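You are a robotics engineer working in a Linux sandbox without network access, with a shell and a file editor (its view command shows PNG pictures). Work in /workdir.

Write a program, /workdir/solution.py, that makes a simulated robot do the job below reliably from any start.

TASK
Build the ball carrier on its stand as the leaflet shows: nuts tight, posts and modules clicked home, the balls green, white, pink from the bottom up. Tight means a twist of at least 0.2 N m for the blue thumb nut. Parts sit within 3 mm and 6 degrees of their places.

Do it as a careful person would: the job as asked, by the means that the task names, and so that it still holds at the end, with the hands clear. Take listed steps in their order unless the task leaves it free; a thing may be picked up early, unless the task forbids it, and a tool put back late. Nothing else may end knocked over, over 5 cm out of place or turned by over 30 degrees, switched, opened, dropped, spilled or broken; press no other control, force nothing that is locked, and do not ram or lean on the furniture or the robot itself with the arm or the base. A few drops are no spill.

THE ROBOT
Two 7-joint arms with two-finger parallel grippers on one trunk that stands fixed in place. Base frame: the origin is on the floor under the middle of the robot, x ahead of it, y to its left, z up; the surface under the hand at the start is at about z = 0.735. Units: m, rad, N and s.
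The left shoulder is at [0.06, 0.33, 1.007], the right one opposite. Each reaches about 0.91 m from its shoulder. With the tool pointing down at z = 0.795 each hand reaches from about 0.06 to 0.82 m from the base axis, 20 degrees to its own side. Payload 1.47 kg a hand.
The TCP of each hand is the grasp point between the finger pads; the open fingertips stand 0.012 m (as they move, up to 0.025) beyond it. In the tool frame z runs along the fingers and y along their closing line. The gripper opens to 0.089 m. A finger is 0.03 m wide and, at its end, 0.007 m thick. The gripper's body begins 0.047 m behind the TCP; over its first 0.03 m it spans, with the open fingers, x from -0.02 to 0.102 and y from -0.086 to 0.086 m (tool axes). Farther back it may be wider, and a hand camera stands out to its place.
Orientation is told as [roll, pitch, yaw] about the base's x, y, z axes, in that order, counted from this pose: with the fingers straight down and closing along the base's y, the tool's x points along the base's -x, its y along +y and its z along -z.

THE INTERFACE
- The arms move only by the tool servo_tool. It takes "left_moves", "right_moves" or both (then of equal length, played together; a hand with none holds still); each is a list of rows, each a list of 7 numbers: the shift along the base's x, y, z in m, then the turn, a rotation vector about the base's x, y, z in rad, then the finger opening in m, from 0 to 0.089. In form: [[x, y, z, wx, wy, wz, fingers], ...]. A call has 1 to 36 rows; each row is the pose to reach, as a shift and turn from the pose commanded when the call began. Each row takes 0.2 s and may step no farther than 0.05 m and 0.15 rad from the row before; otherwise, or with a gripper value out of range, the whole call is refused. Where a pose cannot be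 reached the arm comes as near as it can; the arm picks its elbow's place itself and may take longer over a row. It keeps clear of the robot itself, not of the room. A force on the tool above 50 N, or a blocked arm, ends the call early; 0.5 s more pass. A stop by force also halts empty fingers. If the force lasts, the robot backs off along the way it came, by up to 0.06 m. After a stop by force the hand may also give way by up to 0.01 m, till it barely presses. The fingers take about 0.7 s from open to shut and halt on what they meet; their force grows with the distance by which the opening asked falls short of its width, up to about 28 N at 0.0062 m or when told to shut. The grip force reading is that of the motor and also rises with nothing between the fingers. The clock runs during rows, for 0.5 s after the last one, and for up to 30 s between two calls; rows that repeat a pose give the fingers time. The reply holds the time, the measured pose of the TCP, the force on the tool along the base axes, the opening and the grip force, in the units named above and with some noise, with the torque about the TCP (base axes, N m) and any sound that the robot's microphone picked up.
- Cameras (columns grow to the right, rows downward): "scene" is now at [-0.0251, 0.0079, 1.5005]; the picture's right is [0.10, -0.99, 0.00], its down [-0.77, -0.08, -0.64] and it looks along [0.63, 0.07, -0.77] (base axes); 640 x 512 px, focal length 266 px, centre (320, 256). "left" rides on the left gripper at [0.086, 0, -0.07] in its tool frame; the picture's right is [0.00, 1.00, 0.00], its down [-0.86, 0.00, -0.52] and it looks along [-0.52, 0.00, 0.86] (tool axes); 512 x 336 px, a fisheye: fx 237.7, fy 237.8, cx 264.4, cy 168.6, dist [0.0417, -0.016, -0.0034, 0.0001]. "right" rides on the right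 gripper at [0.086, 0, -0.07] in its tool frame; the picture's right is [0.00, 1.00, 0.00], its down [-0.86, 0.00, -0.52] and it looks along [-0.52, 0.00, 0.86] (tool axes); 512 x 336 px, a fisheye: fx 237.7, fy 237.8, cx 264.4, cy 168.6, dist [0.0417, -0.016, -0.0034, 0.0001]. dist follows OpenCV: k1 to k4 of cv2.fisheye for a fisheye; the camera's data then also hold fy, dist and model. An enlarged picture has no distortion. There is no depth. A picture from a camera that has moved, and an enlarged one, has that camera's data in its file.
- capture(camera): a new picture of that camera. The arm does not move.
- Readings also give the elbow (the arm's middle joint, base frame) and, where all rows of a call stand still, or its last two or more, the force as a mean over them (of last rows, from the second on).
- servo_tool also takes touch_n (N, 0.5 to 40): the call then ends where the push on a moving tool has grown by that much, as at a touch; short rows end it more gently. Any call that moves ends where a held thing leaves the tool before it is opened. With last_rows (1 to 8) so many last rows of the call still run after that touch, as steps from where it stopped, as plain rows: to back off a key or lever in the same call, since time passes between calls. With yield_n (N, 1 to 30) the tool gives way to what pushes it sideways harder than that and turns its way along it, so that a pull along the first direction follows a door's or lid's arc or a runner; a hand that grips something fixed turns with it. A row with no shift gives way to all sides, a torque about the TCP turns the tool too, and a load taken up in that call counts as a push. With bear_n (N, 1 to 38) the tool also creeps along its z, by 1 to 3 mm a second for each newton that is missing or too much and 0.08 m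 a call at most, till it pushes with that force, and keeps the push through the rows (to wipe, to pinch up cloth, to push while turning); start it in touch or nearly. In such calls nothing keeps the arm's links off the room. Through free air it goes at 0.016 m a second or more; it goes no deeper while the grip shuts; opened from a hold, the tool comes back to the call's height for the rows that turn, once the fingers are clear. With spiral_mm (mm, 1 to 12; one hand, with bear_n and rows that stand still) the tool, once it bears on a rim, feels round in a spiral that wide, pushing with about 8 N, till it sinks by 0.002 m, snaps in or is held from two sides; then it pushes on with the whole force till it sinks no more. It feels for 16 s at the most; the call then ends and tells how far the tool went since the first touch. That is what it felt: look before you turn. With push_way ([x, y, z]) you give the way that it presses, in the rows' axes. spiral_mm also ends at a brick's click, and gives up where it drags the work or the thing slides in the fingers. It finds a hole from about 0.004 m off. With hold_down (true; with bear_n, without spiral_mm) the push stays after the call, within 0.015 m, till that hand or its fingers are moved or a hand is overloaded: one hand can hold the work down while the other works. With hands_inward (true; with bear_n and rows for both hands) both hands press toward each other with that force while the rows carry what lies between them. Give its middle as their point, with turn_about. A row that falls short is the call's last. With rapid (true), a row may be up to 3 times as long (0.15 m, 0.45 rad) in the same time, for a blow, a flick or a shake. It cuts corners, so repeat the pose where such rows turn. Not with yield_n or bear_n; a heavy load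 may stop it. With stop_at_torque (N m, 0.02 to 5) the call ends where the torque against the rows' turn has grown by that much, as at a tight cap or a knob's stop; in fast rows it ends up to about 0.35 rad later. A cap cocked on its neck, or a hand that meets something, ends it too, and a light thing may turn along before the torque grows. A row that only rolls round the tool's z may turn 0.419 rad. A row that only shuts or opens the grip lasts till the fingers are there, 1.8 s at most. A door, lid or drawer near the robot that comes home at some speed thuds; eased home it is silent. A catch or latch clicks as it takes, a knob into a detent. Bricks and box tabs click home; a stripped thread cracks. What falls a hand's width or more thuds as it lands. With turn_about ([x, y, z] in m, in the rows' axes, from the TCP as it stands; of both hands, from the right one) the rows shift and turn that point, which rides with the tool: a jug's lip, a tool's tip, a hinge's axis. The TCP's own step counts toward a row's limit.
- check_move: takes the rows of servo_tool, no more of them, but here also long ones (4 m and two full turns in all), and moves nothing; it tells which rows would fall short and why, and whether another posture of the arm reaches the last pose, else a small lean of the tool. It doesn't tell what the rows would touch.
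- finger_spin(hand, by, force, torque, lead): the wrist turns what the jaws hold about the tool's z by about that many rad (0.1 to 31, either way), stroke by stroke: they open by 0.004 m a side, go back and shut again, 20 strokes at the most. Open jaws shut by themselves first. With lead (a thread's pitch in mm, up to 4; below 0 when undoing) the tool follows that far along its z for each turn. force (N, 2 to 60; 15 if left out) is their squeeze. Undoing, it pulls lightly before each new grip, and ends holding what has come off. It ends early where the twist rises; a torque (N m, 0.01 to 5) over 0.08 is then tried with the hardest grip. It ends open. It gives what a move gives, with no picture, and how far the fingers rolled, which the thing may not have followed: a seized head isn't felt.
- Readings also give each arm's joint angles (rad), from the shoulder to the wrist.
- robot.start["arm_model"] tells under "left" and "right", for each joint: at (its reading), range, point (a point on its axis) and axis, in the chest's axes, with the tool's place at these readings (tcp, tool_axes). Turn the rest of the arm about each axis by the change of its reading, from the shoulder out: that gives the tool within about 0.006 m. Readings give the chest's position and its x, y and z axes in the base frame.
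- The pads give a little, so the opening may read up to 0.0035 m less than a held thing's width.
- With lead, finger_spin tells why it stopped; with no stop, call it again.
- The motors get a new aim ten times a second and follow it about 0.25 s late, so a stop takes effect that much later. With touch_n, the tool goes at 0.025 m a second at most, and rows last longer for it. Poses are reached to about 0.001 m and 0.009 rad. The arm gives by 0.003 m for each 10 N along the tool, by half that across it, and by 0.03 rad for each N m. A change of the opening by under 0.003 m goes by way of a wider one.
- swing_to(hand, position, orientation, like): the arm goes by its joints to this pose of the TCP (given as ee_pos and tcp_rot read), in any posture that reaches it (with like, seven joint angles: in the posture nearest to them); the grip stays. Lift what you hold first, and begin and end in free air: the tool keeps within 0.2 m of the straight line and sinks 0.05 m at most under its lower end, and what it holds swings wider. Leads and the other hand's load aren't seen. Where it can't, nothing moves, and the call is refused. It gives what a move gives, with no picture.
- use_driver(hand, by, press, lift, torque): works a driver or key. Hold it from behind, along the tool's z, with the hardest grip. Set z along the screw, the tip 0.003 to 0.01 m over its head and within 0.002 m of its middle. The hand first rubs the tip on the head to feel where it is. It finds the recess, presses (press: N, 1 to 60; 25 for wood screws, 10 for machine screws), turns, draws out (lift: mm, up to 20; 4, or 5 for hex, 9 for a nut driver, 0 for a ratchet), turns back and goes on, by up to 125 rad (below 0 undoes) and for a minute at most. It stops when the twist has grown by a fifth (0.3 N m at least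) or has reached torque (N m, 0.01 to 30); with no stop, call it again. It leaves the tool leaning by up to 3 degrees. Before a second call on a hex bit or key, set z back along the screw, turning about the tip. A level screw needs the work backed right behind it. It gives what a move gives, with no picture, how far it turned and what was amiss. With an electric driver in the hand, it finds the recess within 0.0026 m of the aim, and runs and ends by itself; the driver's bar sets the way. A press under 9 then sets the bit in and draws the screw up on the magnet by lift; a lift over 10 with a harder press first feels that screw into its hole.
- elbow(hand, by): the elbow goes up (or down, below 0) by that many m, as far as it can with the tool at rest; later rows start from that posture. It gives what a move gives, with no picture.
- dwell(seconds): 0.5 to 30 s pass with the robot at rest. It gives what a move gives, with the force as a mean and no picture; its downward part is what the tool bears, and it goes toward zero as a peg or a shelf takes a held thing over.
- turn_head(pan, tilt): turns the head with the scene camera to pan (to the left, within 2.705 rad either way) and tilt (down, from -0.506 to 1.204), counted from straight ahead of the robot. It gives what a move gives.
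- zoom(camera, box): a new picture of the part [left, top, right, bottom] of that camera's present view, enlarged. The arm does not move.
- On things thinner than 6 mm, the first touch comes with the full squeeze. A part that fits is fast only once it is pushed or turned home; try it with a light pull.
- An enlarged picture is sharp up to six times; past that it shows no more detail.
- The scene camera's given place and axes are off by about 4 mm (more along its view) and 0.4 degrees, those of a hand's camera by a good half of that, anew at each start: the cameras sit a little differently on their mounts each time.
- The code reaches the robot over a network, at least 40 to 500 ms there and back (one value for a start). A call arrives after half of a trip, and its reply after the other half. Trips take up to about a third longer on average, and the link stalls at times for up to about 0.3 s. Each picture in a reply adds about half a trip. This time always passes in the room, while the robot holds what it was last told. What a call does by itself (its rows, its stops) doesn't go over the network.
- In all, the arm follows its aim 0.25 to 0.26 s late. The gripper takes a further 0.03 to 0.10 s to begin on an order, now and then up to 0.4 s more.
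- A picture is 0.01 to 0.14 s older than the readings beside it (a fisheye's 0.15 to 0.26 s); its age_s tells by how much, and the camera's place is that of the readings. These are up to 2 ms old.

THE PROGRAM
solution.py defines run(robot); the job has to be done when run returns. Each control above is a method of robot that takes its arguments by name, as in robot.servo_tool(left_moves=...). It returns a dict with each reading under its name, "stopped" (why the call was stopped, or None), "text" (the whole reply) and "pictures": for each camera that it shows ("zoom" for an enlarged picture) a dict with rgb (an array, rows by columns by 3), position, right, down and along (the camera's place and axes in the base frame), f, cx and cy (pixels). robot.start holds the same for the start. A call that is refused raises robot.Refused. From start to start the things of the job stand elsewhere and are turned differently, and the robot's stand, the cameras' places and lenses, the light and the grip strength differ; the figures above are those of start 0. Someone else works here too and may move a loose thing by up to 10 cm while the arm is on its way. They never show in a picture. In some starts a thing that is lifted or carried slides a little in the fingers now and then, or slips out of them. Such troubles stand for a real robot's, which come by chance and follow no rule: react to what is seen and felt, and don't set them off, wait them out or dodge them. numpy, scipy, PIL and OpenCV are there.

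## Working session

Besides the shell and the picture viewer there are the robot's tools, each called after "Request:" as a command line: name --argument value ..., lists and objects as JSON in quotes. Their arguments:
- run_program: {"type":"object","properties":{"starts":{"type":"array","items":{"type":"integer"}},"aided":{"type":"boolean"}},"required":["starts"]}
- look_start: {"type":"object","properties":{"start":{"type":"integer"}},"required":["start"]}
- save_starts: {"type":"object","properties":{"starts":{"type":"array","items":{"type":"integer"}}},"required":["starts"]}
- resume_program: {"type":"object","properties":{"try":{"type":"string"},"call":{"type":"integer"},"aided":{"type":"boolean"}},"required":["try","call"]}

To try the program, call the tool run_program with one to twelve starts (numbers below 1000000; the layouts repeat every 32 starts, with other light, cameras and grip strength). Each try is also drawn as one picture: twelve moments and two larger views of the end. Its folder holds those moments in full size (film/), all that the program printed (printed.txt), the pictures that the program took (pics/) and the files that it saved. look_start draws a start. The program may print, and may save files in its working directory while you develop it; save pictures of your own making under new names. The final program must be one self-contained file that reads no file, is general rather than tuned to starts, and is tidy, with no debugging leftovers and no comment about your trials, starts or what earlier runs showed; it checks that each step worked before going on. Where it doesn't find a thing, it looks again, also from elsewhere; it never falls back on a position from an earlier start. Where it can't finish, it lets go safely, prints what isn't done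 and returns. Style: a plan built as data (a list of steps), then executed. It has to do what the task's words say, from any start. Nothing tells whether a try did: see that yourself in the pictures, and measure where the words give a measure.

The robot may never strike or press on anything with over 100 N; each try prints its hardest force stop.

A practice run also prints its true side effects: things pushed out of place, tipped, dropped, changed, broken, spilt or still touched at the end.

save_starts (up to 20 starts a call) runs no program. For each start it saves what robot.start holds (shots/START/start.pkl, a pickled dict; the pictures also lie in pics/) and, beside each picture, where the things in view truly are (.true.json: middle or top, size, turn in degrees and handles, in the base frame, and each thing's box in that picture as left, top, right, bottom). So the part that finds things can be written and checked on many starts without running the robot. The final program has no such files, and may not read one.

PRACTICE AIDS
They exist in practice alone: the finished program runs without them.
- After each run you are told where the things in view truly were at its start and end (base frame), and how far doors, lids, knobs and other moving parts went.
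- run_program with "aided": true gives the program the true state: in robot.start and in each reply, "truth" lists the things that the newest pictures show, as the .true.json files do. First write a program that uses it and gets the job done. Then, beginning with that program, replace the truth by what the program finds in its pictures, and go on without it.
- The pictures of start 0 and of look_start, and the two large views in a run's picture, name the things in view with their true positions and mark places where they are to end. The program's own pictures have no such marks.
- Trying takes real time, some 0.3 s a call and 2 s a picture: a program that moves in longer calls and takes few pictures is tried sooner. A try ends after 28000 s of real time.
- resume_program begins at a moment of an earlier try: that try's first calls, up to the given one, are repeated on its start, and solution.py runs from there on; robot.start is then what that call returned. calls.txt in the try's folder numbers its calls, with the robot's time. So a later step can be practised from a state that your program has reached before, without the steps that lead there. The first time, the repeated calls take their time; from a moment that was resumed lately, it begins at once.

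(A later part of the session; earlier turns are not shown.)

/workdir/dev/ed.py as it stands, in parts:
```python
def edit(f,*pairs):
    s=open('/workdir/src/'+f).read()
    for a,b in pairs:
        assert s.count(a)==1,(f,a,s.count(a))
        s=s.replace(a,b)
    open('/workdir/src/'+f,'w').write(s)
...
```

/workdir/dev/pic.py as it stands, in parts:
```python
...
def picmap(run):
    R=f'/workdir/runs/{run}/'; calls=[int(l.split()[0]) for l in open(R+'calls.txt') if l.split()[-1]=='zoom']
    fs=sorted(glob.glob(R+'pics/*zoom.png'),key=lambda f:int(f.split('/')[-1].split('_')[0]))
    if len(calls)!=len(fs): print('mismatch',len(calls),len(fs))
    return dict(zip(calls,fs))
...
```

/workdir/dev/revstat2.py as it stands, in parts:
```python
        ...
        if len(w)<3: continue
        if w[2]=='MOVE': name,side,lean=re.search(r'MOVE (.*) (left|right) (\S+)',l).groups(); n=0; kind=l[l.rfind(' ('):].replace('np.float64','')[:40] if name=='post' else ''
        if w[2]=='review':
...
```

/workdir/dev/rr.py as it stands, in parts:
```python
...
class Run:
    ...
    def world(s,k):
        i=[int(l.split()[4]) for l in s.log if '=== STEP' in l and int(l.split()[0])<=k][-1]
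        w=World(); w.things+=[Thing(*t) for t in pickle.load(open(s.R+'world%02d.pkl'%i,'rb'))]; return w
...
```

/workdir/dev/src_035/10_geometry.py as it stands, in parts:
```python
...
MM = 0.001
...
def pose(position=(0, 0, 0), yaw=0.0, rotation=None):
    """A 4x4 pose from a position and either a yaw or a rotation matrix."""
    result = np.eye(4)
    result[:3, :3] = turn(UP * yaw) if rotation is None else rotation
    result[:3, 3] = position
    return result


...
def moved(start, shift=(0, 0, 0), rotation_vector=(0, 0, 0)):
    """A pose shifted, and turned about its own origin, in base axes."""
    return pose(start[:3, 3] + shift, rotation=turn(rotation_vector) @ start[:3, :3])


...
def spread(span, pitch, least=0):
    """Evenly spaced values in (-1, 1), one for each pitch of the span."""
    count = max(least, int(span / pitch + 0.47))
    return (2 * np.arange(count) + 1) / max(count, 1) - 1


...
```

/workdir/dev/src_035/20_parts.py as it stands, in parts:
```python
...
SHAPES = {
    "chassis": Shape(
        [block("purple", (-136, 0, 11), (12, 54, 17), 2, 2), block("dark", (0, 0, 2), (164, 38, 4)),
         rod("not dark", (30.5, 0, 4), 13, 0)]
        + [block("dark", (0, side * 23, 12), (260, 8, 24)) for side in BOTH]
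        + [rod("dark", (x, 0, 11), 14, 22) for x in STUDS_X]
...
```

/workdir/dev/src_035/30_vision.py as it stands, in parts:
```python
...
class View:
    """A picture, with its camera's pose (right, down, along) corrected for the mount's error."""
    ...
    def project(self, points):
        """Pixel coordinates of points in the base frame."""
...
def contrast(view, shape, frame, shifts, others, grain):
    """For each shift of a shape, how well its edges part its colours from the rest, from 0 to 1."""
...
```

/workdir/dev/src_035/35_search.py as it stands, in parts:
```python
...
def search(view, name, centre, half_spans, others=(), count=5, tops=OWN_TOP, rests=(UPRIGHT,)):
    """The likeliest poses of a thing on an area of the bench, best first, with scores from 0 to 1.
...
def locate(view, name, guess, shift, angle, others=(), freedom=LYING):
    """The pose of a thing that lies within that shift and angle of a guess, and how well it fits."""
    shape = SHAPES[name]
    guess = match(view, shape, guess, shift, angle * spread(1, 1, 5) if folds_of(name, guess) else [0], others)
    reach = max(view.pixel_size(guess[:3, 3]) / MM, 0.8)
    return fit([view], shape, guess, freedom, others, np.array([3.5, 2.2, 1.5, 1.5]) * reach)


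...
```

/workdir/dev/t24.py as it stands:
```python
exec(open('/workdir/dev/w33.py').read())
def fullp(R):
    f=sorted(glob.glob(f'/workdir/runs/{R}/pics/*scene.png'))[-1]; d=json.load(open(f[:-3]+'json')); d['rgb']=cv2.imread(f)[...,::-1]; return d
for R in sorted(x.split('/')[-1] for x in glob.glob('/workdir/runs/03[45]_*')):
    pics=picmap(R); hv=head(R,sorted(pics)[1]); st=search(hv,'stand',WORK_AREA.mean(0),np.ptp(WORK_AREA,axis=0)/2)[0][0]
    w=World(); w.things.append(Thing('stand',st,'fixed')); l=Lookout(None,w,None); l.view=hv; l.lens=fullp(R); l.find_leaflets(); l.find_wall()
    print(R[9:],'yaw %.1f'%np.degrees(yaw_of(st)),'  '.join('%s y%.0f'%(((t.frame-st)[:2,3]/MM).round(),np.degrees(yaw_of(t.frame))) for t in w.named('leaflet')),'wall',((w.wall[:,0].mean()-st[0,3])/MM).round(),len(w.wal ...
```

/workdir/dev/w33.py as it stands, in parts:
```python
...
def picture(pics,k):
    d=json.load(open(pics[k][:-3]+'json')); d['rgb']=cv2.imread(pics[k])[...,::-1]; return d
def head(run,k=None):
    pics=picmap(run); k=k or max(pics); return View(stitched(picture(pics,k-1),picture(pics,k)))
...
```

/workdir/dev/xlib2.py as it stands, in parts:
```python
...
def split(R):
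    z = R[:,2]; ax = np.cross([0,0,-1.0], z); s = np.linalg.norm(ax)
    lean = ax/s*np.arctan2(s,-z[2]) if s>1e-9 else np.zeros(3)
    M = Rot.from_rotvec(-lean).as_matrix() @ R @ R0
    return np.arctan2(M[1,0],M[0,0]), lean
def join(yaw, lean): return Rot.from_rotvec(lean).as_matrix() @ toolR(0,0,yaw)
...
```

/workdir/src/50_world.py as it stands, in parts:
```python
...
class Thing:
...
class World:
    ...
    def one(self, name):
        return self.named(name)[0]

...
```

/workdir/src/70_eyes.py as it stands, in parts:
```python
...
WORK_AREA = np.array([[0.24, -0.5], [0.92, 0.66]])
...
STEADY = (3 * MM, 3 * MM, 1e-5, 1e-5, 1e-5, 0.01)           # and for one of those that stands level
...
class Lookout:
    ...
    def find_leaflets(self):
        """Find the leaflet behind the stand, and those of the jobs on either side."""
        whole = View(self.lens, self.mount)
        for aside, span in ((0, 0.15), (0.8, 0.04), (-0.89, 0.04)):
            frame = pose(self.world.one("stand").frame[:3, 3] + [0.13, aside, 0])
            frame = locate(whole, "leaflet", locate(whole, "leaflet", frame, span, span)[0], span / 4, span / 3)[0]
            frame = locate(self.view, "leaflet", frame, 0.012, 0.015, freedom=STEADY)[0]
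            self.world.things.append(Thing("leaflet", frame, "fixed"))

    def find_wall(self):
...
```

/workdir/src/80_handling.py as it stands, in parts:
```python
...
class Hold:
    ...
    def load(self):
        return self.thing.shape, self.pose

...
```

```bash
cd /workdir; sed -n '/^def contrast/,/^def /p' src/30_vision.py; cat > dev/t35.py <<'E'
exec(open('/workdir/dev/t24.py').read().split('for R in')[0])
for R in sorted(x.split('/')[-1] for x in glob.glob('/workdir/runs/03[4-9]_*')):
    pics=picmap(R); hv=head(R,sorted(pics)[1]); st=search(hv,'stand',WORK_AREA.mean(0),np.ptp(WORK_AREA,axis=0)/2)[0][0]
    whole=View(fullp(R)); out=[]; sh=SHAPES['leaflet']
    f=pose(st[:3,3]+[0.15,0,0]); f,s=locate(whole,'leaflet',f,0.04,0.08); f,s=locate(whole,'leaflet',f,0.015,0.04)
    ys=np.arange(-0.18,0.18,0.004); c=contrast(whole,sh,f,ys[:,None]*f[:3,1],(),0.004); k=c.argmax(); other=c[np.abs(ys-ys[k])>0.025].max()
    g=moved(f,ys[k]*f[:3,1])
    for dy in (-0.12,-0.06,0,0.06,0.12):
        h=pose(st[:3,3]+[0.15,dy,0]); h,s=locate(whole,'leaflet',h,0.04,0.08); h,s2=locate(hv,'leaflet',h,0.012,0.015,freedom=STEADY)
        out.append('%d %.2f+%.2f'%((h-st)[1,3]/MM,s,s2))
    print(R[9:],((g-st)[:2,3]/MM).round(),'%.3f vs %.3f (med %.3f)'%(c[k],other,np.median(c)),' | '.join(out),flush=True)
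E
timeout 500 python dev/t35.py
```

```text
def contrast(view, shape, frame, shifts, others, grain):
    """For each shift of a shape, how well its edges part its colours from the rest, from 0 to 1."""
    points, normals, colours = outline(view, shape, frame, others)
    few = np.flatnonzero(colours != "shade")[::len(points) // 160 + 1]
    if len(few) < 12:
        return np.zeros(len(shifts))
    blur = round(0.6 * grain / view.pixel_size(frame[:3, 3]) * 2) / 2
    points, normals, colours = points[few, None] + shifts, normals[few, None], colours[few]
    drops = view.sample(colours, points - grain * normals, blur) - view.sample(colours, points + grain * normals, blur)
    return np.clip(drops, -0.2, 0.5).mean(0) * 2


def match(view, shape, guess, shift, yaws=(0.0,), others=()):
52 [163.  -9.] 0.384 vs 0.260 (med 0.187) -68 0.32+0.52 | -8 0.43+0.69 | -8 0.44+0.69 | 17 0.27+0.50 | 94 0.22+0.40
158 [162.   3.] 0.138 vs 0.092 (med 0.063) -80 0.26+0.46 | -2 0.39+0.75 | -2 0.38+0.75 | 102 0.28+0.44 | 102 0.28+0.44
160 [146.  47.] 0.277 vs 0.185 (med 0.132) -94 0.28+0.47 | -44 0.34+0.56 | 41 0.48+0.75 | 41 0.48+0.75 | 83 0.29+0.55
161 [165.  83.] 0.366 vs 0.233 (med 0.192) -83 0.24+0.49 | -29 0.29+0.55 | 8 0.30+0.52 | 83 0.41+0.82 | 83 0.41+0.82
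162 [134. -14.] 0.316 vs 0.234 (med 0.150) -102 0.29+0.46 | -15 0.48+0.84 | -15 0.48+0.84 | 11 0.31+0.49 | 87 0.29+0.42
163 [147. -90.] 0.394 vs 0.306 (med 0.210) -91 0.39+0.64 | -91 0.39+0.64 | 11 0.26+0.42 | 73 0.22+0.39 | 73 0.21+0.39
164 [163.  13.] 0.243 vs 0.173 (med 0.123) -150 0.28+0.38 | -96 0.25+0.37 | 9 0.42+0.56 | 9 0.41+0.56 | 111 0.26+0.42
165 [145.  23.] 0.457 vs 0.287 (med 0.218) -118 0.25+0.37 | -68 0.29+0.43 | 22 0.48+0.78 | 22 0.48+0.78 | 126 0.25+0.40
166 [153.   7.] 0.229 vs 0.214 (med 0.113) -66 0.27+0.59 | -52 0.36+0.62 | 4 0.42+0.73 | 4 0.42+0.73 | 108 0.28+0.44
167 [150.  24.] 0.355 vs 0.237 (med 0.156) -110 0.32+0.44 | -51 0.33+0.48 | 22 0.50+0.81 | 22 0.50+0.81 | 126 0.28+0.45
168 [164. -26.] 0.353 vs 0.281 (med 0.205) -91 0.33+0.52 | -21 0.42+0.68 | -21 0.43+0.68 | 72 0.32+0.43 | 138 0.27+0.37
169 [150.   1.] 0.387 vs 0.257 (med 0.179) -107 0.24+0.45 | -52 0.30+0.54 | 1 0.46+0.70 | 1 0.46+0.70 | 102 0.24+0.42
170 [150. -29.] 0.166 vs 0.129 (med 0.099) -114 0.26+0.47 | -23 0.40+0.81 | -23 0.40+0.81 | 2 0.30+0.57 | 78 0.28+0.47
35 [150. -93.] 0.412 vs 0.289 (med 0.208) -92 0.44+0.74 | -92 0.44+0.74 | -27 0.28+0.45 | 72 0.22+0.38 | 72 0.22+0.38
35 [150. -91.] 0.408 vs 0.294 (med 0.202) -92 0.43+0.74 | -92 0.43+0.74 | 8 0.26+0.42 | 72 0.24+0.37 | 72 0.24+0.37
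36 [163.   7.] 0.358 vs 0.228 (med 0.182) -96 0.28+0.42 | -96 0.28+0.42 | 10 0.43+0.61 | 10 0.43+0.61 | 76 0.27+0.42
38 [153.  15.] 0.118 vs 0.114 (med 0.054) -78 0.27+0.52 | -55 0.35+0.61 | 4 0.35+0.88 | 4 0.36+0.88 | 109 0.22+0.41
52 [163.  -9.] 0.380 vs 0.256 (med 0.187) -68 0.31+0.51 | -8 0.45+0.66 | -8 0.45+0.66 | 17 0.29+0.48 | 93 0.23+0.40
62 [160.   2.] 0.225 vs 0.146 (med 0.100) -80 0.26+0.46 | -67 0.31+0.54 | -1 0.46+0.72 | -1 0.46+0.72 | 103 0.27+0.43
94 [152.   4.] 0.421 vs 0.293 (med 0.205) -121 0.27+0.43 | -67 0.30+0.53 | -2 0.40+0.72 | 12 0.31+0.56 | 102 0.24+0.45
```

```bash
cd /workdir; grep -E "STEP|MOVE|DRAG|DROP|TROUBLE|found|ODD|examine" runs/037_start94/log.txt | sed 's/np.float64//g' | cut -c1-150 | sed -n '/STEP 7 /,$p' | head -90
```

```text
305 t969 === STEP 7 motor real 1162
309 t976 MOVE post right -50 22.60 [732.4 -313.7 15.0 y89.9] to [532.2 83.0 7.8 y-90.0 t90.0,-0.0] (0, 0, 0, -50, 10.2, 4.8)
339 t1068 examine post (525.94 29.55 750.00) 3 0.93 [532.5 81.8 10.0 y91.2 t1.6,-127.4] exam004
339 t1068 found post [533.2 81.2 7.8 y-90.7 t90.0,-0.6] True
339 t1068 MOVE motor right 9 6.33 [869.7 -255.2 -0.0 y-168.8] to [452.2 233.5 0.0 y180.0] (1, 90, -28, 10, (0.0), (4.5))
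357 t1131 MOVE motor right 0 0.50 [452.2 233.5 0.0 y180.0] to None (0, 270, 0, 0, (0.0), (10.0))
380 t1192 === STEP 8 battery real 1414
384 t1197 MOVE battery right 0 0.08 [485.1 -152.2 -0.0 y98.6] to None (0, 0, 0, 0, (0.0), (10.0))
400 t1232 === STEP 9 receiver real 1455
404 t1236 MOVE receiver right 0 0.48 [429.2 -278.2 -0.0 y178.6] to None (0, 0, 0, 0, (0.0), (9.0))
419 t1268 === STEP 10 post real 1493
423 t1274 MOVE post right 40 21.48 [533.2 81.2 7.8 y-90.7 t90.0,-0.6] to None (0, 0, 0, -50, 10.2, 4.8)
430 t1288 DROP post 25 [728.4 16.3 90.7 y-48.4 t-7.4,-42.2]
431 t1295 TROUBLE test drop 
445 t1328 examine post (775.94 85.43 750.00) 3 0.86 [815.0 64.4 8.6 y177.1 t-13.2,-64.5] exam005
452 t1360 examine post (742.17 84.08 777.51) 3 0.85 [814.3 64.2 8.4 y178.0 t-12.9,-64.4] exam006
452 t1360 found post [814.3 64.2 8.4 y164.9 t-17.1,-63.4] True
452 t1360 MOVE post left 24 14.07 [814.3 64.2 8.4 y164.9 t-17.1,-63.4] to None (2, 0, 0, -42, (-0.0), (20.0))
468 t1405 === STEP 11 post real 1621
472 t1410 MOVE post right 10 1.55 [732.5 -221.7 15.0 y89.9] to None (0, 0, 0, 10, (0.0), (20.0))
478 t1425 DROP post 24 [683.9 -13.8 131.7 y-85.9 t-0.2,0.1]
479 t1433 TROUBLE test drop 
492 t1457 examine post (767.12 35.43 750.00) 3 0.91 [748.2 -20.9 9.4 y160.0 t-91.9,-34.4] exam007
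492 t1457 found post [748.5 -20.9 7.8 y66.0 t-82.2,36.6] True
492 t1457 MOVE post left 0 9.94 [748.5 -20.9 7.8 y66.0 t-82.2,36.6] to [532.2 -122.5 7.8 y90.0 t-90.0,0.0] (0, 0, 0, -90, -12, 3)
499 t1488 DROP post 14 [690.5 -46.1 244.9 y-24.1 t-48.4,85.6]
500 t1492 TROUBLE test drop 
513 t1518 examine post (996.53 170.72 750.00) 3 0.59 [945.8 243.3 47.8 y174.5 t-21.2,-58.8] exam008
520 t1551 examine post (879.30 274.24 821.06) 3 0.29 [970.2 239.8 58.6 y104.3 t-30.8,-57.6] exam009
527 t1579 examine post (921.45 158.71 805.00) 3 0.60 [995.4 229.1 52.5 y41.7 t-108.7,-59.5] exam010
535 t1607 examine post (915.85 223.09 765.69) 3 0.43 [1010.7 211.6 4.6 y146.4 t-18.5,-70.5] exam011
535 t1607 examine post (1008.29 73.66 750.00) 0 0.00 None exam012
541 t1633 examine post (932.35 68.77 805.00) 3 0.45 [837.7 19.4 34.1 y90.0 t-54.9,3.4] exam013
548 t1662 examine post (842.94 86.97 816.54) 3 0.31 [834.2 37.9 16.3 y77.6 t-33.8,3.2] exam014
556 t1696 examine post (697.64 53.64 975.00) 3 0.29 [863.5 -138.3 182.9 y-44.7 t-37.3,-41.8] exam015
563 t1728 examine post (581.58 775.90 742.80) 3 0.00 None exam016
576 t1765 examine post (731.44 -7.88 742.80) 3 0.84 [740.3 -92.7 6.9 y-176.2 t-75.4,-53.5] exam017
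576 t1765 found post [740.1 -92.8 7.8 y95.4 t-89.6,-8.5] True
576 t1765 DRAG post right 16.72 [740.1 -92.8 7.8 y95.4 t-89.6,-8.5] [742.0 -29.7 42.6 y-0.0 t178.5,-0.0] (11.95 1.13 0.00)
592 t1830 examine post (743.79 -9.43 750.00) 3 0.83 [696.6 57.1 28.0 y134.4 t2.6,2.1] exam018
601 t1871 examine post (699.61 53.37 845.56) 3 0.44 [740.9 139.9 102.4 y-161.8 t53.0,-42.6] exam019
611 t1909 examine post (581.57 775.82 742.80) 3 0.00 None exam020
639 t1983 TROUBLE stopped in row 17 (right hand): the force on the tool passed its limit at 58 N (the readings are from after the stop); the commanded
652 t2019 examine post (743.79 -9.43 750.00) 3 0.63 [831.9 30.7 12.3 y177.9 t79.9,-50.1] exam021
659 t2058 examine post (830.54 -52.02 746.39) 3 0.36 [836.5 -190.2 37.3 y-169.8 t-85.8,-51.7] exam022
669 t2105 examine post (581.58 775.74 742.80) 3 0.24 [650.1 798.7 54.5 y-136.6 t8.1,-42.2] exam023
698 t2255 examine post (790.76 -737.48 742.80) 3 0.59 [793.4 -704.6 9.6 y-0.3 t75.3,60.1] exam024
706 t2291 TROUBLE stopped in row 14 (right hand): the force on the tool changed by as much as was asked; the commanded pose now lies on the row's line
710 t2297 TROUBLE stopped in row 2 (right hand): the force on the tool changed by as much as was asked; the commanded pose now lies on the row's line,
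723 t2333 examine post (743.79 -9.43 750.00) 3 0.63 [739.4 -93.5 10.5 y-171.3 t-72.6,-59.5] exam025
733 t2382 examine post (581.55 776.09 742.80) 3 0.00 None exam026
758 t2503 examine post (717.81 47.85 742.80) 3 0.64 [739.7 -91.8 6.9 y-176.7 t-62.2,-73.7] exam027
767 t2551 examine post (727.37 -10.22 742.80) 3 0.71 [739.6 -91.8 8.9 y-173.7 t-65.2,-69.3] exam028
767 t2551 found post [739.6 -91.3 7.8 y98.2 t-89.1,-13.0] True
767 t2551 DRAG post right 17.14 [739.6 -91.3 7.8 y98.2 t-89.1,-13.0] [738.8 -28.5 42.6 y-0.0 t178.5,-0.0] (11.88 1.70 0.00)
784 t2646 examine post (739.76 -7.52 750.00) 3 0.51 [832.6 43.6 11.8 y175.9 t72.3,-64.8] exam029
791 t2690 examine post (830.95 -39.11 745.89) 3 0.00 None exam030
801 t2730 examine post (581.63 775.94 742.80) 3 0.29 [620.7 818.8 75.8 y-99.6 t50.3,-9.3] exam031
826 t2866 TROUBLE stopped in row 7 (right hand): the force on the tool changed by as much as was asked; the commanded pose now lies on the row's line,
840 t2914 examine post (739.76 -7.52 750.00) 3 0.52 [833.0 62.4 12.1 y1.6 t77.3,57.6] exam032
846 t2952 examine post (831.49 -20.30 745.92) 3 0.00 None exam033
856 t2995 examine post (581.49 775.86 742.80) 3 0.27 [653.2 706.7 4.1 y-175.5 t-76.7,52.5] exam034
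881 t3136 TROUBLE stopped in row 20 (right hand): the force on the tool changed by as much as was asked; the commanded pose now lies on the row's line
895 t3185 examine post (739.76 -7.52 750.00) 3 0.54 [742.7 -92.9 9.8 y-171.9 t-79.7,57.3] exam035
905 t3231 examine post (581.53 775.79 742.80) 3 0.69 [762.3 1018.4 27.9 y-127.5 t59.2,-30.2] exam036
912 t3266 examine post (733.01 948.48 796.09) 3 0.27 [791.2 1004.9 76.1 y-158.2 t60.8,-30.7] exam037
942 t3420 examine post (876.35 -679.97 742.80) 3 0.57 [960.8 -682.0 8.7 y-88.9 t57.3,-77.0] exam038
957 t3478 found post [961.0 -682.4 7.8 y-1.0 t127.2,-2.2] True
957 t3478 MOVE post right 10 1.54 [732.5 -267.7 15.0 y89.9] to None (0, 0, 0, 10, (0.0), (20.0))
974 t3530 === STEP 12 post real 3496
978 t3535 MOVE post right 10 0.83 [732.4 -359.7 15.0 y89.9] to None (0, 0, 0, 10, (0.0), (20.0))
994 t3569 === STEP 13 post real 3529
998 t3573 TROUBLE no hand can bring the post 
1008 t3598 examine post (878.26 -681.10 755.91) 3 0.59 [972.3 -682.4 7.6 y-89.8 t61.4,-74.5] exam039
1018 t3635 examine post (581.53 775.86 742.80) 3 0.23 [625.9 934.3 23.9 y-28.3 t65.8,15.5] exam040
1026 t3664 TROUBLE stopped in row 11 (right hand): the force on the tool passed its limit at 64 N (the readings are from after the stop); the commande
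1040 t3699 examine post (878.26 -681.10 755.91) 3 0.59 [972.1 -682.0 7.9 y-87.9 t69.2,-69.9] exam041
1050 t3741 examine post (581.62 775.69 742.80) 3 0.00 None exam042
1055 t3767 examine post (1052.49 -661.30 742.80) 0 0.00 None exam043
1058 t3780 TROUBLE stopped in row 20 (right hand): the force on the tool changed by as much as was asked; the commanded pose now lies on the row's lin
1072 t3818 examine post (878.26 -681.10 755.91) 3 0.60 [972.0 -682.4 7.9 y77.1 t-78.8,-62.2] exam044
1082 t3859 examine post (581.47 776.07 742.80) 3 0.00 None exam045
1087 t3885 examine post (1054.24 -657.79 742.80) 0 0.00 None exam046
1100 t3955 examine post (728.51 -10.84 742.80) 3 0.62 [742.7 -93.0 10.0 y-170.3 t-71.1,-60.7] exam047
1113 t4038 found post [743.4 -91.6 7.8 y99.7 t-88.7,-15.3] True
1113 t4038 TROUBLE no hand can bring the post 
1126 t4106 examine post (729.30 -10.07 750.00) 3 0.65 [742.9 -92.7 9.4 y10.3 t-88.9,23.5] exam048
1136 t4151 examine post (581.61 776.27 742.80) 3 0.00 None exam049
1163 t4290 TROUBLE stopped in row 2 (right hand): the force on the tool changed by as much as was asked; the commanded pose now lies on the row's line
1176 t4333 examine post (729.30 -10.07 750.00) 3 0.66 [743.3 -92.3 8.1 y-170.4 t-75.7,-52.4] exam050
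```

```bash
cd /workdir; python - <<'E'
exec(open('dev/ed.py').read())
edit('70_eyes.py',('''        whole = View(self.lens, self.mount)
        for aside, span in ((0, 0.15), (0.8, 0.04), (-0.89, 0.04)):
            frame = pose(self.world.one("stand").frame[:3, 3] + [0.13, aside, 0])
            frame = locate(whole, "leaflet", locate(whole, "leaflet", frame, span, span)[0], span / 4, span / 3)[0]
            frame = locate(self.view, "leaflet", frame, 0.012, 0.015, freedom=STEADY)[0]
            self.world.things.append(Thing("leaflet", frame, "fixed"))
''','''        whole, stand = View(self.lens, self.mount), self.world.one("stand").frame[:3, 3]
        for behind, asides in ((0.15, spread(0.12, 1, 5)), (0.13, [0.8]), (0.13, [-0.89])):
            guesses = [locate(whole, "leaflet", pose(stand + [behind, aside, 0]), 0.04, 0.07)[0] for aside in asides]
            fits = [locate(self.view, "leaflet", guess, 0.012, 0.015, freedom=STEADY) for guess in guesses]
            self.world.things.append(Thing("leaflet", max(fits, key=lambda one: one[1])[0], "fixed"))
'''))
E
sed -n '/^def spread/,/^def /p' src/10_geometry.py; grep -nE "^(63[6-9]|70[4-9]|710|82[4-6]|879|88[01]|102[4-6]|105[6-8]|116[1-3]) " runs/037_start94/arms.txt | cut -c1-200; python - <<'E'
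import pickle,numpy as np
for n,f,s in pickle.load(open('/workdir/runs/037_start94/world11.pkl','rb')):
    if n in('leaflet','stand'): print(n,(f[:3,3]*1e3).round(),np.degrees(np.arctan2(f[1,0],f[0,0])).round(1))
E
```

```text
def spread(span, pitch, least=0):
    """Evenly spaced values in (-1, 1), one for each pitch of the span."""
    count = max(least, int(span / pitch + 0.47))
    return (2 * np.arange(count) + 1) / max(count, 1) - 1


def solid_edges(solid, pitch):
449:636 servo_tool r [0.7481, -0.6922, 0.8491] [0.0, -0.696, -1.064] q [-0.363, 0.906, -0.094, 1.255, -0.716, 0.522, -1.93] e [0.3038, -0.4274, 1.1442] w 0.0891
450:638 servo_tool r [0.7238, -0.7297, 0.8495] [-0.049, 0.604, 2.524] q [-0.431, 0.86, -0.138, 1.379, 0.264, 0.311, -0.113] e [0.2904, -0.4447, 1.1568] w 0.0891
451:639 servo_tool r [0.7322, -0.7551, 0.8738] [-0.49, -0.395, 0.922] q [-0.515, 0.974, -0.204, 1.051, 0.777, 0.719, 1.243] e [0.2888, -0.4746, 1.1284] w 0.0891
495:705 servo_tool r [0.7265, -0.7437, 0.8501] [-0.051, 0.604, 2.508] q [-0.499, 0.888, -0.073, 1.321, 0.145, 0.33, -0.033] e [0.2856, -0.4567, 1.15] w 0.0891
496:706 servo_tool r [0.7216, -0.7638, 0.8601] [-0.613, -0.177, 1.122] q [-0.541, 0.922, -0.108, 1.201, 0.667, 0.508, 0.99] e [0.2838, -0.4705, 1.1446] w 0.0891
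497:707 servo_tool r [0.721, -0.7635, 0.8578] [-0.609, -0.174, 1.122] q [-0.539, 0.923, -0.11, 1.203, 0.665, 0.506, 0.991] e [0.2837, -0.4724, 1.139] w 0.0891
498:708 servo_tool r [0.7115, -0.7408, 0.8751] [-0.598, -0.236, 1.208] q [-0.59, 0.831, -0.042, 1.288, 0.702, 0.578, 0.887] e [0.2689, -0.4711, 1.1655] w 0.0891
499:709 servo_tool r [0.7031, -0.7485, 0.9229] [-0.6, -0.241, 1.196] q [-0.586, 0.766, -0.082, 1.271, 0.681, 0.66, 0.935] e [0.255, -0.4685, 1.1835] w 0.0891
500:710 servo_tool r [0.6918, -0.7367, 0.9202] [-0.592, -0.207, 1.292] q [-0.602, 0.723, -0.059, 1.335, 0.675, 0.679, 0.827] e [0.2502, -0.4631, 1.1932] w 0.0891
580:824 servo_tool r [0.7003, -0.767, 0.8478] [0.002, 0.696, 3.122] q [-0.929, 0.93, 0.4, 1.309, 0.332, 0.426, -1.016] e [0.2366, -0.5285, 1.1406] w 0.0888
581:826 servo_tool r [0.704, -0.7675, 0.8534] [-0.476, 0.539, 2.348] q [-0.845, 0.916, 0.283, 1.271, 0.501, 0.475, -0.464] e [0.2454, -0.5155, 1.1447] w 0.0888
617:879 servo_tool r [0.7471, -0.6882, 0.8485] [-0.002, 0.695, 2.077] q [-0.084, 0.955, -0.496, 1.314, -0.176, 0.415, 0.929] e [0.3241, -0.3778, 1.1388] w 0.0886
618:881 servo_tool r [0.7027, -0.7684, 0.8559] [-0.01, -0.684, -0.011] q [-0.623, 0.899, -0.056, 1.236, 0.834, 0.583, 1.895] e [0.2695, -0.485, 1.1479] w 0.0886
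717:1024 servo_tool r [0.6998, -0.7586, 0.8484] [0.003, 0.698, 3.138] q [-1.086, 0.983, 0.627, 1.353, -0.038, 0.391, -0.805] e [0.2138, -0.5513, 1.1314] w 0.0889
718:1026 servo_tool r [0.7188, -0.7581, 0.8707] [-0.635, 0.281, 1.999] q [-0.901, 0.96, 0.401, 1.176, 0.29, 0.565, 0.098] e [0.2393, -0.5259, 1.1333] w 0.0841
739:1056 servo_tool r [0.7448, -0.6781, 0.8479] [0.0, 0.698, 2.091] q [-0.052, 0.935, -0.513, 1.361, -0.18, 0.391, 0.935] e [0.3201, -0.372, 1.1441] w 0.0886
740:1058 servo_tool r [0.7043, -0.7565, 0.8552] [-0.059, -0.679, 0.061] q [-0.606, 0.874, -0.052, 1.279, 0.838, 0.552, 1.841] e [0.2727, -0.4797, 1.1568] w 0.0886
808:1161 servo_tool r [0.7, -0.7658, 0.8487] [0.002, -0.691, -0.022] q [-0.632, 0.895, -0.04, 1.26, 0.859, 0.564, 1.868] e [0.2709, -0.4859, 1.1474] w 0.0886
809:1163 servo_tool r [0.7003, -0.7643, 0.8494] [-0.042, -0.688, 0.038] q [-0.628, 0.888, -0.038, 1.272, 0.852, 0.553, 1.829] e [0.2716, -0.4836, 1.1516] w 0.0886
stand [672.  10. 735.] -90.2
leaflet [827.  10. 735.] -0.3
leaflet [821. 815. 735.] -0.4
leaflet [ 788. -890.  735.] -0.2
```

View /workdir/runs/037_start94/film.png

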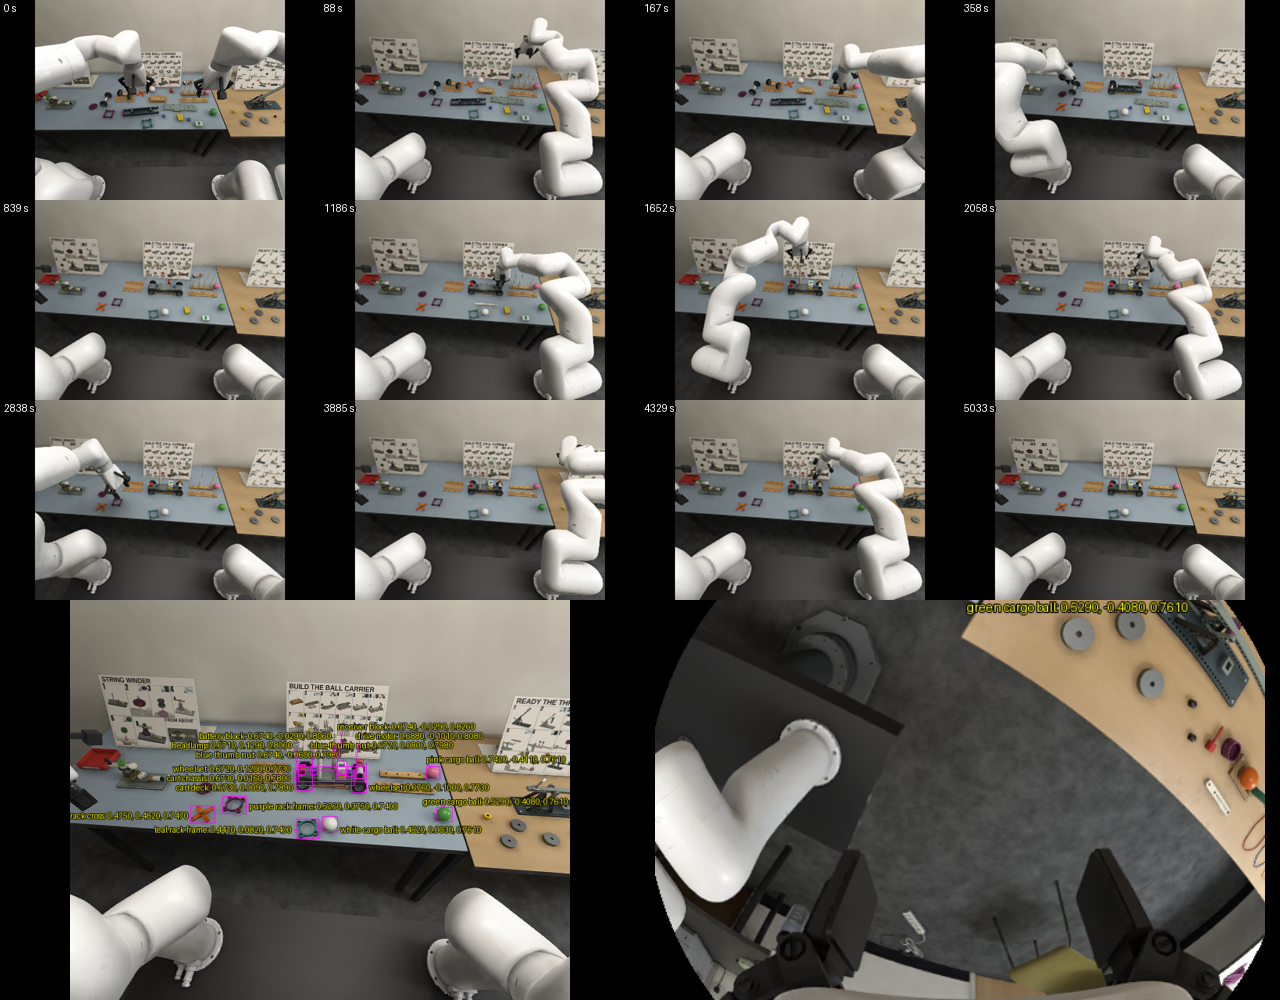

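```bash
cd /workdir; sed -i 's/spread(0.12, 1, 5)/0.15 * spread(1, 1, 5)/' src/70_eyes.py; sed -n 1,30p src/20_parts.py; sed -n 84,112p src/20_parts.py; sed -n '/^class Shape/,/^[a-zA-Z]/p' src/10_geometry.py; sed -n '/def covered/,/def /p' src/30_vision.py; cat > dev/t36.py <<'E'
exec(open('/workdir/dev/t24.py').read().split('for R in')[0])
ims=[]
for R in ('035_start161','035_start168','037_start94','037_start35'):
    pics=picmap(R); hv=head(R,sorted(pics)[1]); st=search(hv,'stand',WORK_AREA.mean(0),np.ptp(WORK_AREA,axis=0)/2)[0][0]
    v=View(fullp(R)); im=cv2.resize(v.picture['rgb'][...,::-1].astype(np.uint8),None,fx=2.5,fy=2.5,interpolation=cv2.INTER_CUBIC)
    for lo,hi in (((-0.1,0.68,0),(0.06,0.94,0.09)),((-0.08,-1.05,0),(0.08,-0.64,0.2))):
        P=np.array(list(product(*zip(lo,hi))))+st[:3,3]; p=(v.project(P)*2.5).astype(int)
        for i in range(8):
            for b in (1,2,4):
                if not i&b: cv2.line(im,tuple(p[i]),tuple(p[i|b]),(0,0,255) if (i|b)&1 else (0,255,0),1)
    y=int(v.project(st[None,:3,3])[0,1]*2.5); ims.append(im[y-170:y+130])
cv2.imwrite('/tmp/m.png',np.vstack(ims))
E
python dev/t36.py
```

```text
# ------------------------------------------------------------------- parts
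# Measures are in mm. Each frame has its origin under the part's middle; on the
# carrier, x runs from the bumper to the tail.

BOTH = (-1, 1)
SQUARE = [(x, y) for y in (26, -26) for x in (-26, 26)]      # the rack's posts, the far ones first
RACK_X = -20
STUDS_X = (-70, 70)
AXLES_X = (-110, 110)
HOLDER_X = (-69, -23, 23, 69)
BALLS = ("green ball", "white ball", "pink ball")
FRAMES = ("teal frame", "purple frame")
ROLLING = ("wheelset", "post", *BALLS)


def ring_frame(colour, hole):
    return Shape([rod(colour, (0, 0, 5), 64.4, 10, bore=55)]
                 + [rod(colour, (x, y, 5), 18.5, 10, bore=hole) for x, y in SQUARE])


def ball(colour):
    return Shape([rod(colour, (0, 0, 26), 52, 52, rim=26)])


def module_marks(x, y, sockets):
    """The seam above a module's base plate, and the two sockets under it."""
    return ([block("shade", (side * x / 2, 0, 7.6), (0.8, y - 6, 0), degrees=(0, side * 90, 0)) for side in BOTH]
            + [block("shade", (0, side * y / 2, 7.6), (x - 6, 0.8, 0), degrees=(-side * 90, 0, 0)) for side in BOTH]
            + [rod("shade", (0, side * sockets, 0), 6.4, 0, "-z") for side in BOTH])

    "post holder": Shape([block("wood", (0, 0, 7.5), (189.6, 32.3, 15))], 3),
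    "ball tray": Shape([block("wood", (0, 0, 2), (230, 46, 4))]
                       + [rod("wood", (x, 0, 6), 34, 4, bore=27) for x in (-82, 0, 82)], 4),
    "wheel tray": Shape([block("wood", (0, 0, 2), (159.7, 123.7, 4))]
                        + [block("wood", (x, side * 50, 6), (5, 22, 4))
                           for x in (-63, -25, 25, 63) for side in BOTH], 4),
    "gear": Shape([rod("purple", (0, 0, 5), 62, 10), rod("purple", (0, 0, 13), 22, 26)], 3),
    "leaflet": Shape([block("white", (76, 0, 131), (2, 420, 300), degrees=(0, 30, 0)),
                      block("", (103, 0, 116), (60, 418, 298), degrees=(0, 30, 0))]
                     + [block("", (105, side * 170, 0.5), (200, 78, 1)) for side in BOTH], 8),
}

SHAPES["full post holder"] = Shape(
    SHAPES["post holder"].solids + [solid for x in HOLDER_X for solid in post(x, 15)], 4)
LENS = solid_skin(rod("", (-16, 0, 18.9), 19, 4, "x"), 1.5 * MM)      # of the headlamp
LOOKS = {"post holder": "full post holder"}      # things that are best known by what they hold

# How often a thing looks the same in a full turn; 0 for one that is round.
FOLDS = {"chassis": 1, "deck": 1, "headlamp": 1, "motor": 1, "stand": 1, "leaflet": 1,
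         "wheelset": 2, "battery": 2, "receiver": 2, "post holder": 2, "full post holder": 2,
         "ball tray": 2, "wheel tray": 2, "teal frame": 4, "purple frame": 4, "cross": 4}


# How a part that has fallen may lie, as turns from upright in degrees; the others stay upright.
UPRIGHT, FLIPPED, ON_SIDE, ON_END = (0, 0, 0), (180, 0, 0), (0, 90, 0), (90, 0, 0)
RESTS = {
    "nut": (UPRIGHT, ON_SIDE, FLIPPED),
    "headlamp": (UPRIGHT, ON_SIDE, (0, -90, 0), ON_END, (-90, 0, 0), FLIPPED),
    "motor": (UPRIGHT, ON_SIDE, (0, -90, 0)),
class Shape:
    """A rigid thing made of solids: gives distances to it, and samples of its edges and skin."""

    def __init__(self, solids, pitch=2.5):
        self.pitch = pitch * MM
        self.solids = [s for s in solids if s.half[2] > 0]
        self.frames = np.array([inverse(s.frame) for s in self.solids])
        self.halves = np.array([s.half for s in self.solids])
        self.corners, self.rims, self.bores = np.array(
            [(s.corner, s.rim, s.bore) for s in self.solids]).T
        self.solid_colours = np.array([s.colour for s in self.solids])
        boxes = np.array([apply(s.frame, list(product((-1, 1), repeat=3)) * s.half) for s in self.solids])
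        self.lows, self.highs, self.hull = boxes.min(1), boxes.max(1), boxes.reshape(-1, 3)
        self.low, self.high = self.hull.min(0), self.hull.max(0)
        self.middle = (self.low + self.high) / 2
        self.radius = length(self.hull - self.middle).max()
        edges = [e for s in solids if s.colour for e in solid_edges(s, self.pitch)]
        self.edges = [np.array(column) for column in zip(*edges)]

    @cached_property
    def skin(self):
        return np.vstack([solid_skin(solid, max(self.pitch, 4 * MM)) for solid in self.solids])

    def distances(self, points):
        """Signed distance from each point (shape frame) to each solid."""
        local = np.tensordot(points, self.frames[:, :3, :3], (-1, -1)) + self.frames[:, :3, 3]
        x = np.abs(local[..., 0]) - self.halves[:, 0] + self.corners
        y = np.abs(local[..., 1]) - self.halves[:, 1] + self.corners
        flat = quadrant_distance(x, y) - self.corners
        if self.bores.any():
            inside = self.bores - np.hypot(local[..., 0], local[..., 1])
            flat = np.where(self.bores > 0, np.maximum(flat, inside), flat)
        z = np.abs(local[..., 2]) - self.halves[:, 2]
        return quadrant_distance(flat + self.rims, z + self.rims) - self.rims

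    def gaps(self, frame, points, enough):
        """The distances to those of the points that may be nearer than what is enough."""
        hull = apply(frame, self.hull)
        close = apply(inverse(frame), points[within(points, hull.min(0) - enough, hull.max(0) + enough)])
        close = close[within(close, self.low - enough, self.high + enough)]
        close = close[within(close[:, None], self.lows - enough, self.highs + enough).any(1)]
        return self.distances(close).min(1)

    def gap(self, frame, points, enough):
        """The distance to the nearest of the points, told only up to what is enough."""
        return self.gaps(frame, points, enough).min(initial=enough)

    def struck(self, frame, starts, directions):
        """For each ray the index of the solid that it meets first, or -1."""
        starts = apply(inverse(frame), starts)
        directions = directions @ frame[:3, :3]
        nearest = dot(self.middle - starts, directions)
        miss = length(starts + nearest[:, None] * directions - self.middle)
        along = np.maximum(nearest - self.radius, 0.0)
        result = np.full(len(starts), -1)
        live = np.flatnonzero((miss < self.radius) & (nearest > -self.radius))
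        while len(live):
            gaps = self.distances(starts[live] + along[live, None] * directions[live])
            gap = gaps.min(1)
            result[live[gap < 0]] = gaps.argmin(1)[gap < 0]
            along[live] += np.maximum(gap, 2 * MM)
            live = live[(gap >= 0) & (along[live] < nearest[live] + self.radius)]
        return result


def within(points, low, high):
    def covered(self, points, others):
        """Which of the points, all at one height, fall on other things that are not far below them."""
        mask = np.zeros(self.rgb.shape[:2], np.uint8)
        for shape, frame in others:
            for solid in shape.solids:
                skin = apply(frame, solid_skin(solid, max(solid.half) / 3))
                if not solid.bore and skin[:, 2].max() > points[..., 2].min() - 0.012 and self.shows(skin).any():
                    cv2.fillConvexPoly(mask, cv2.convexHull(self.project(skin).astype(np.int32)), 1)
        return cv2.remap(mask, self.project(points).astype(np.float32), None, cv2.INTER_NEAREST) > 0

    def bench_mask(self, tops):
```

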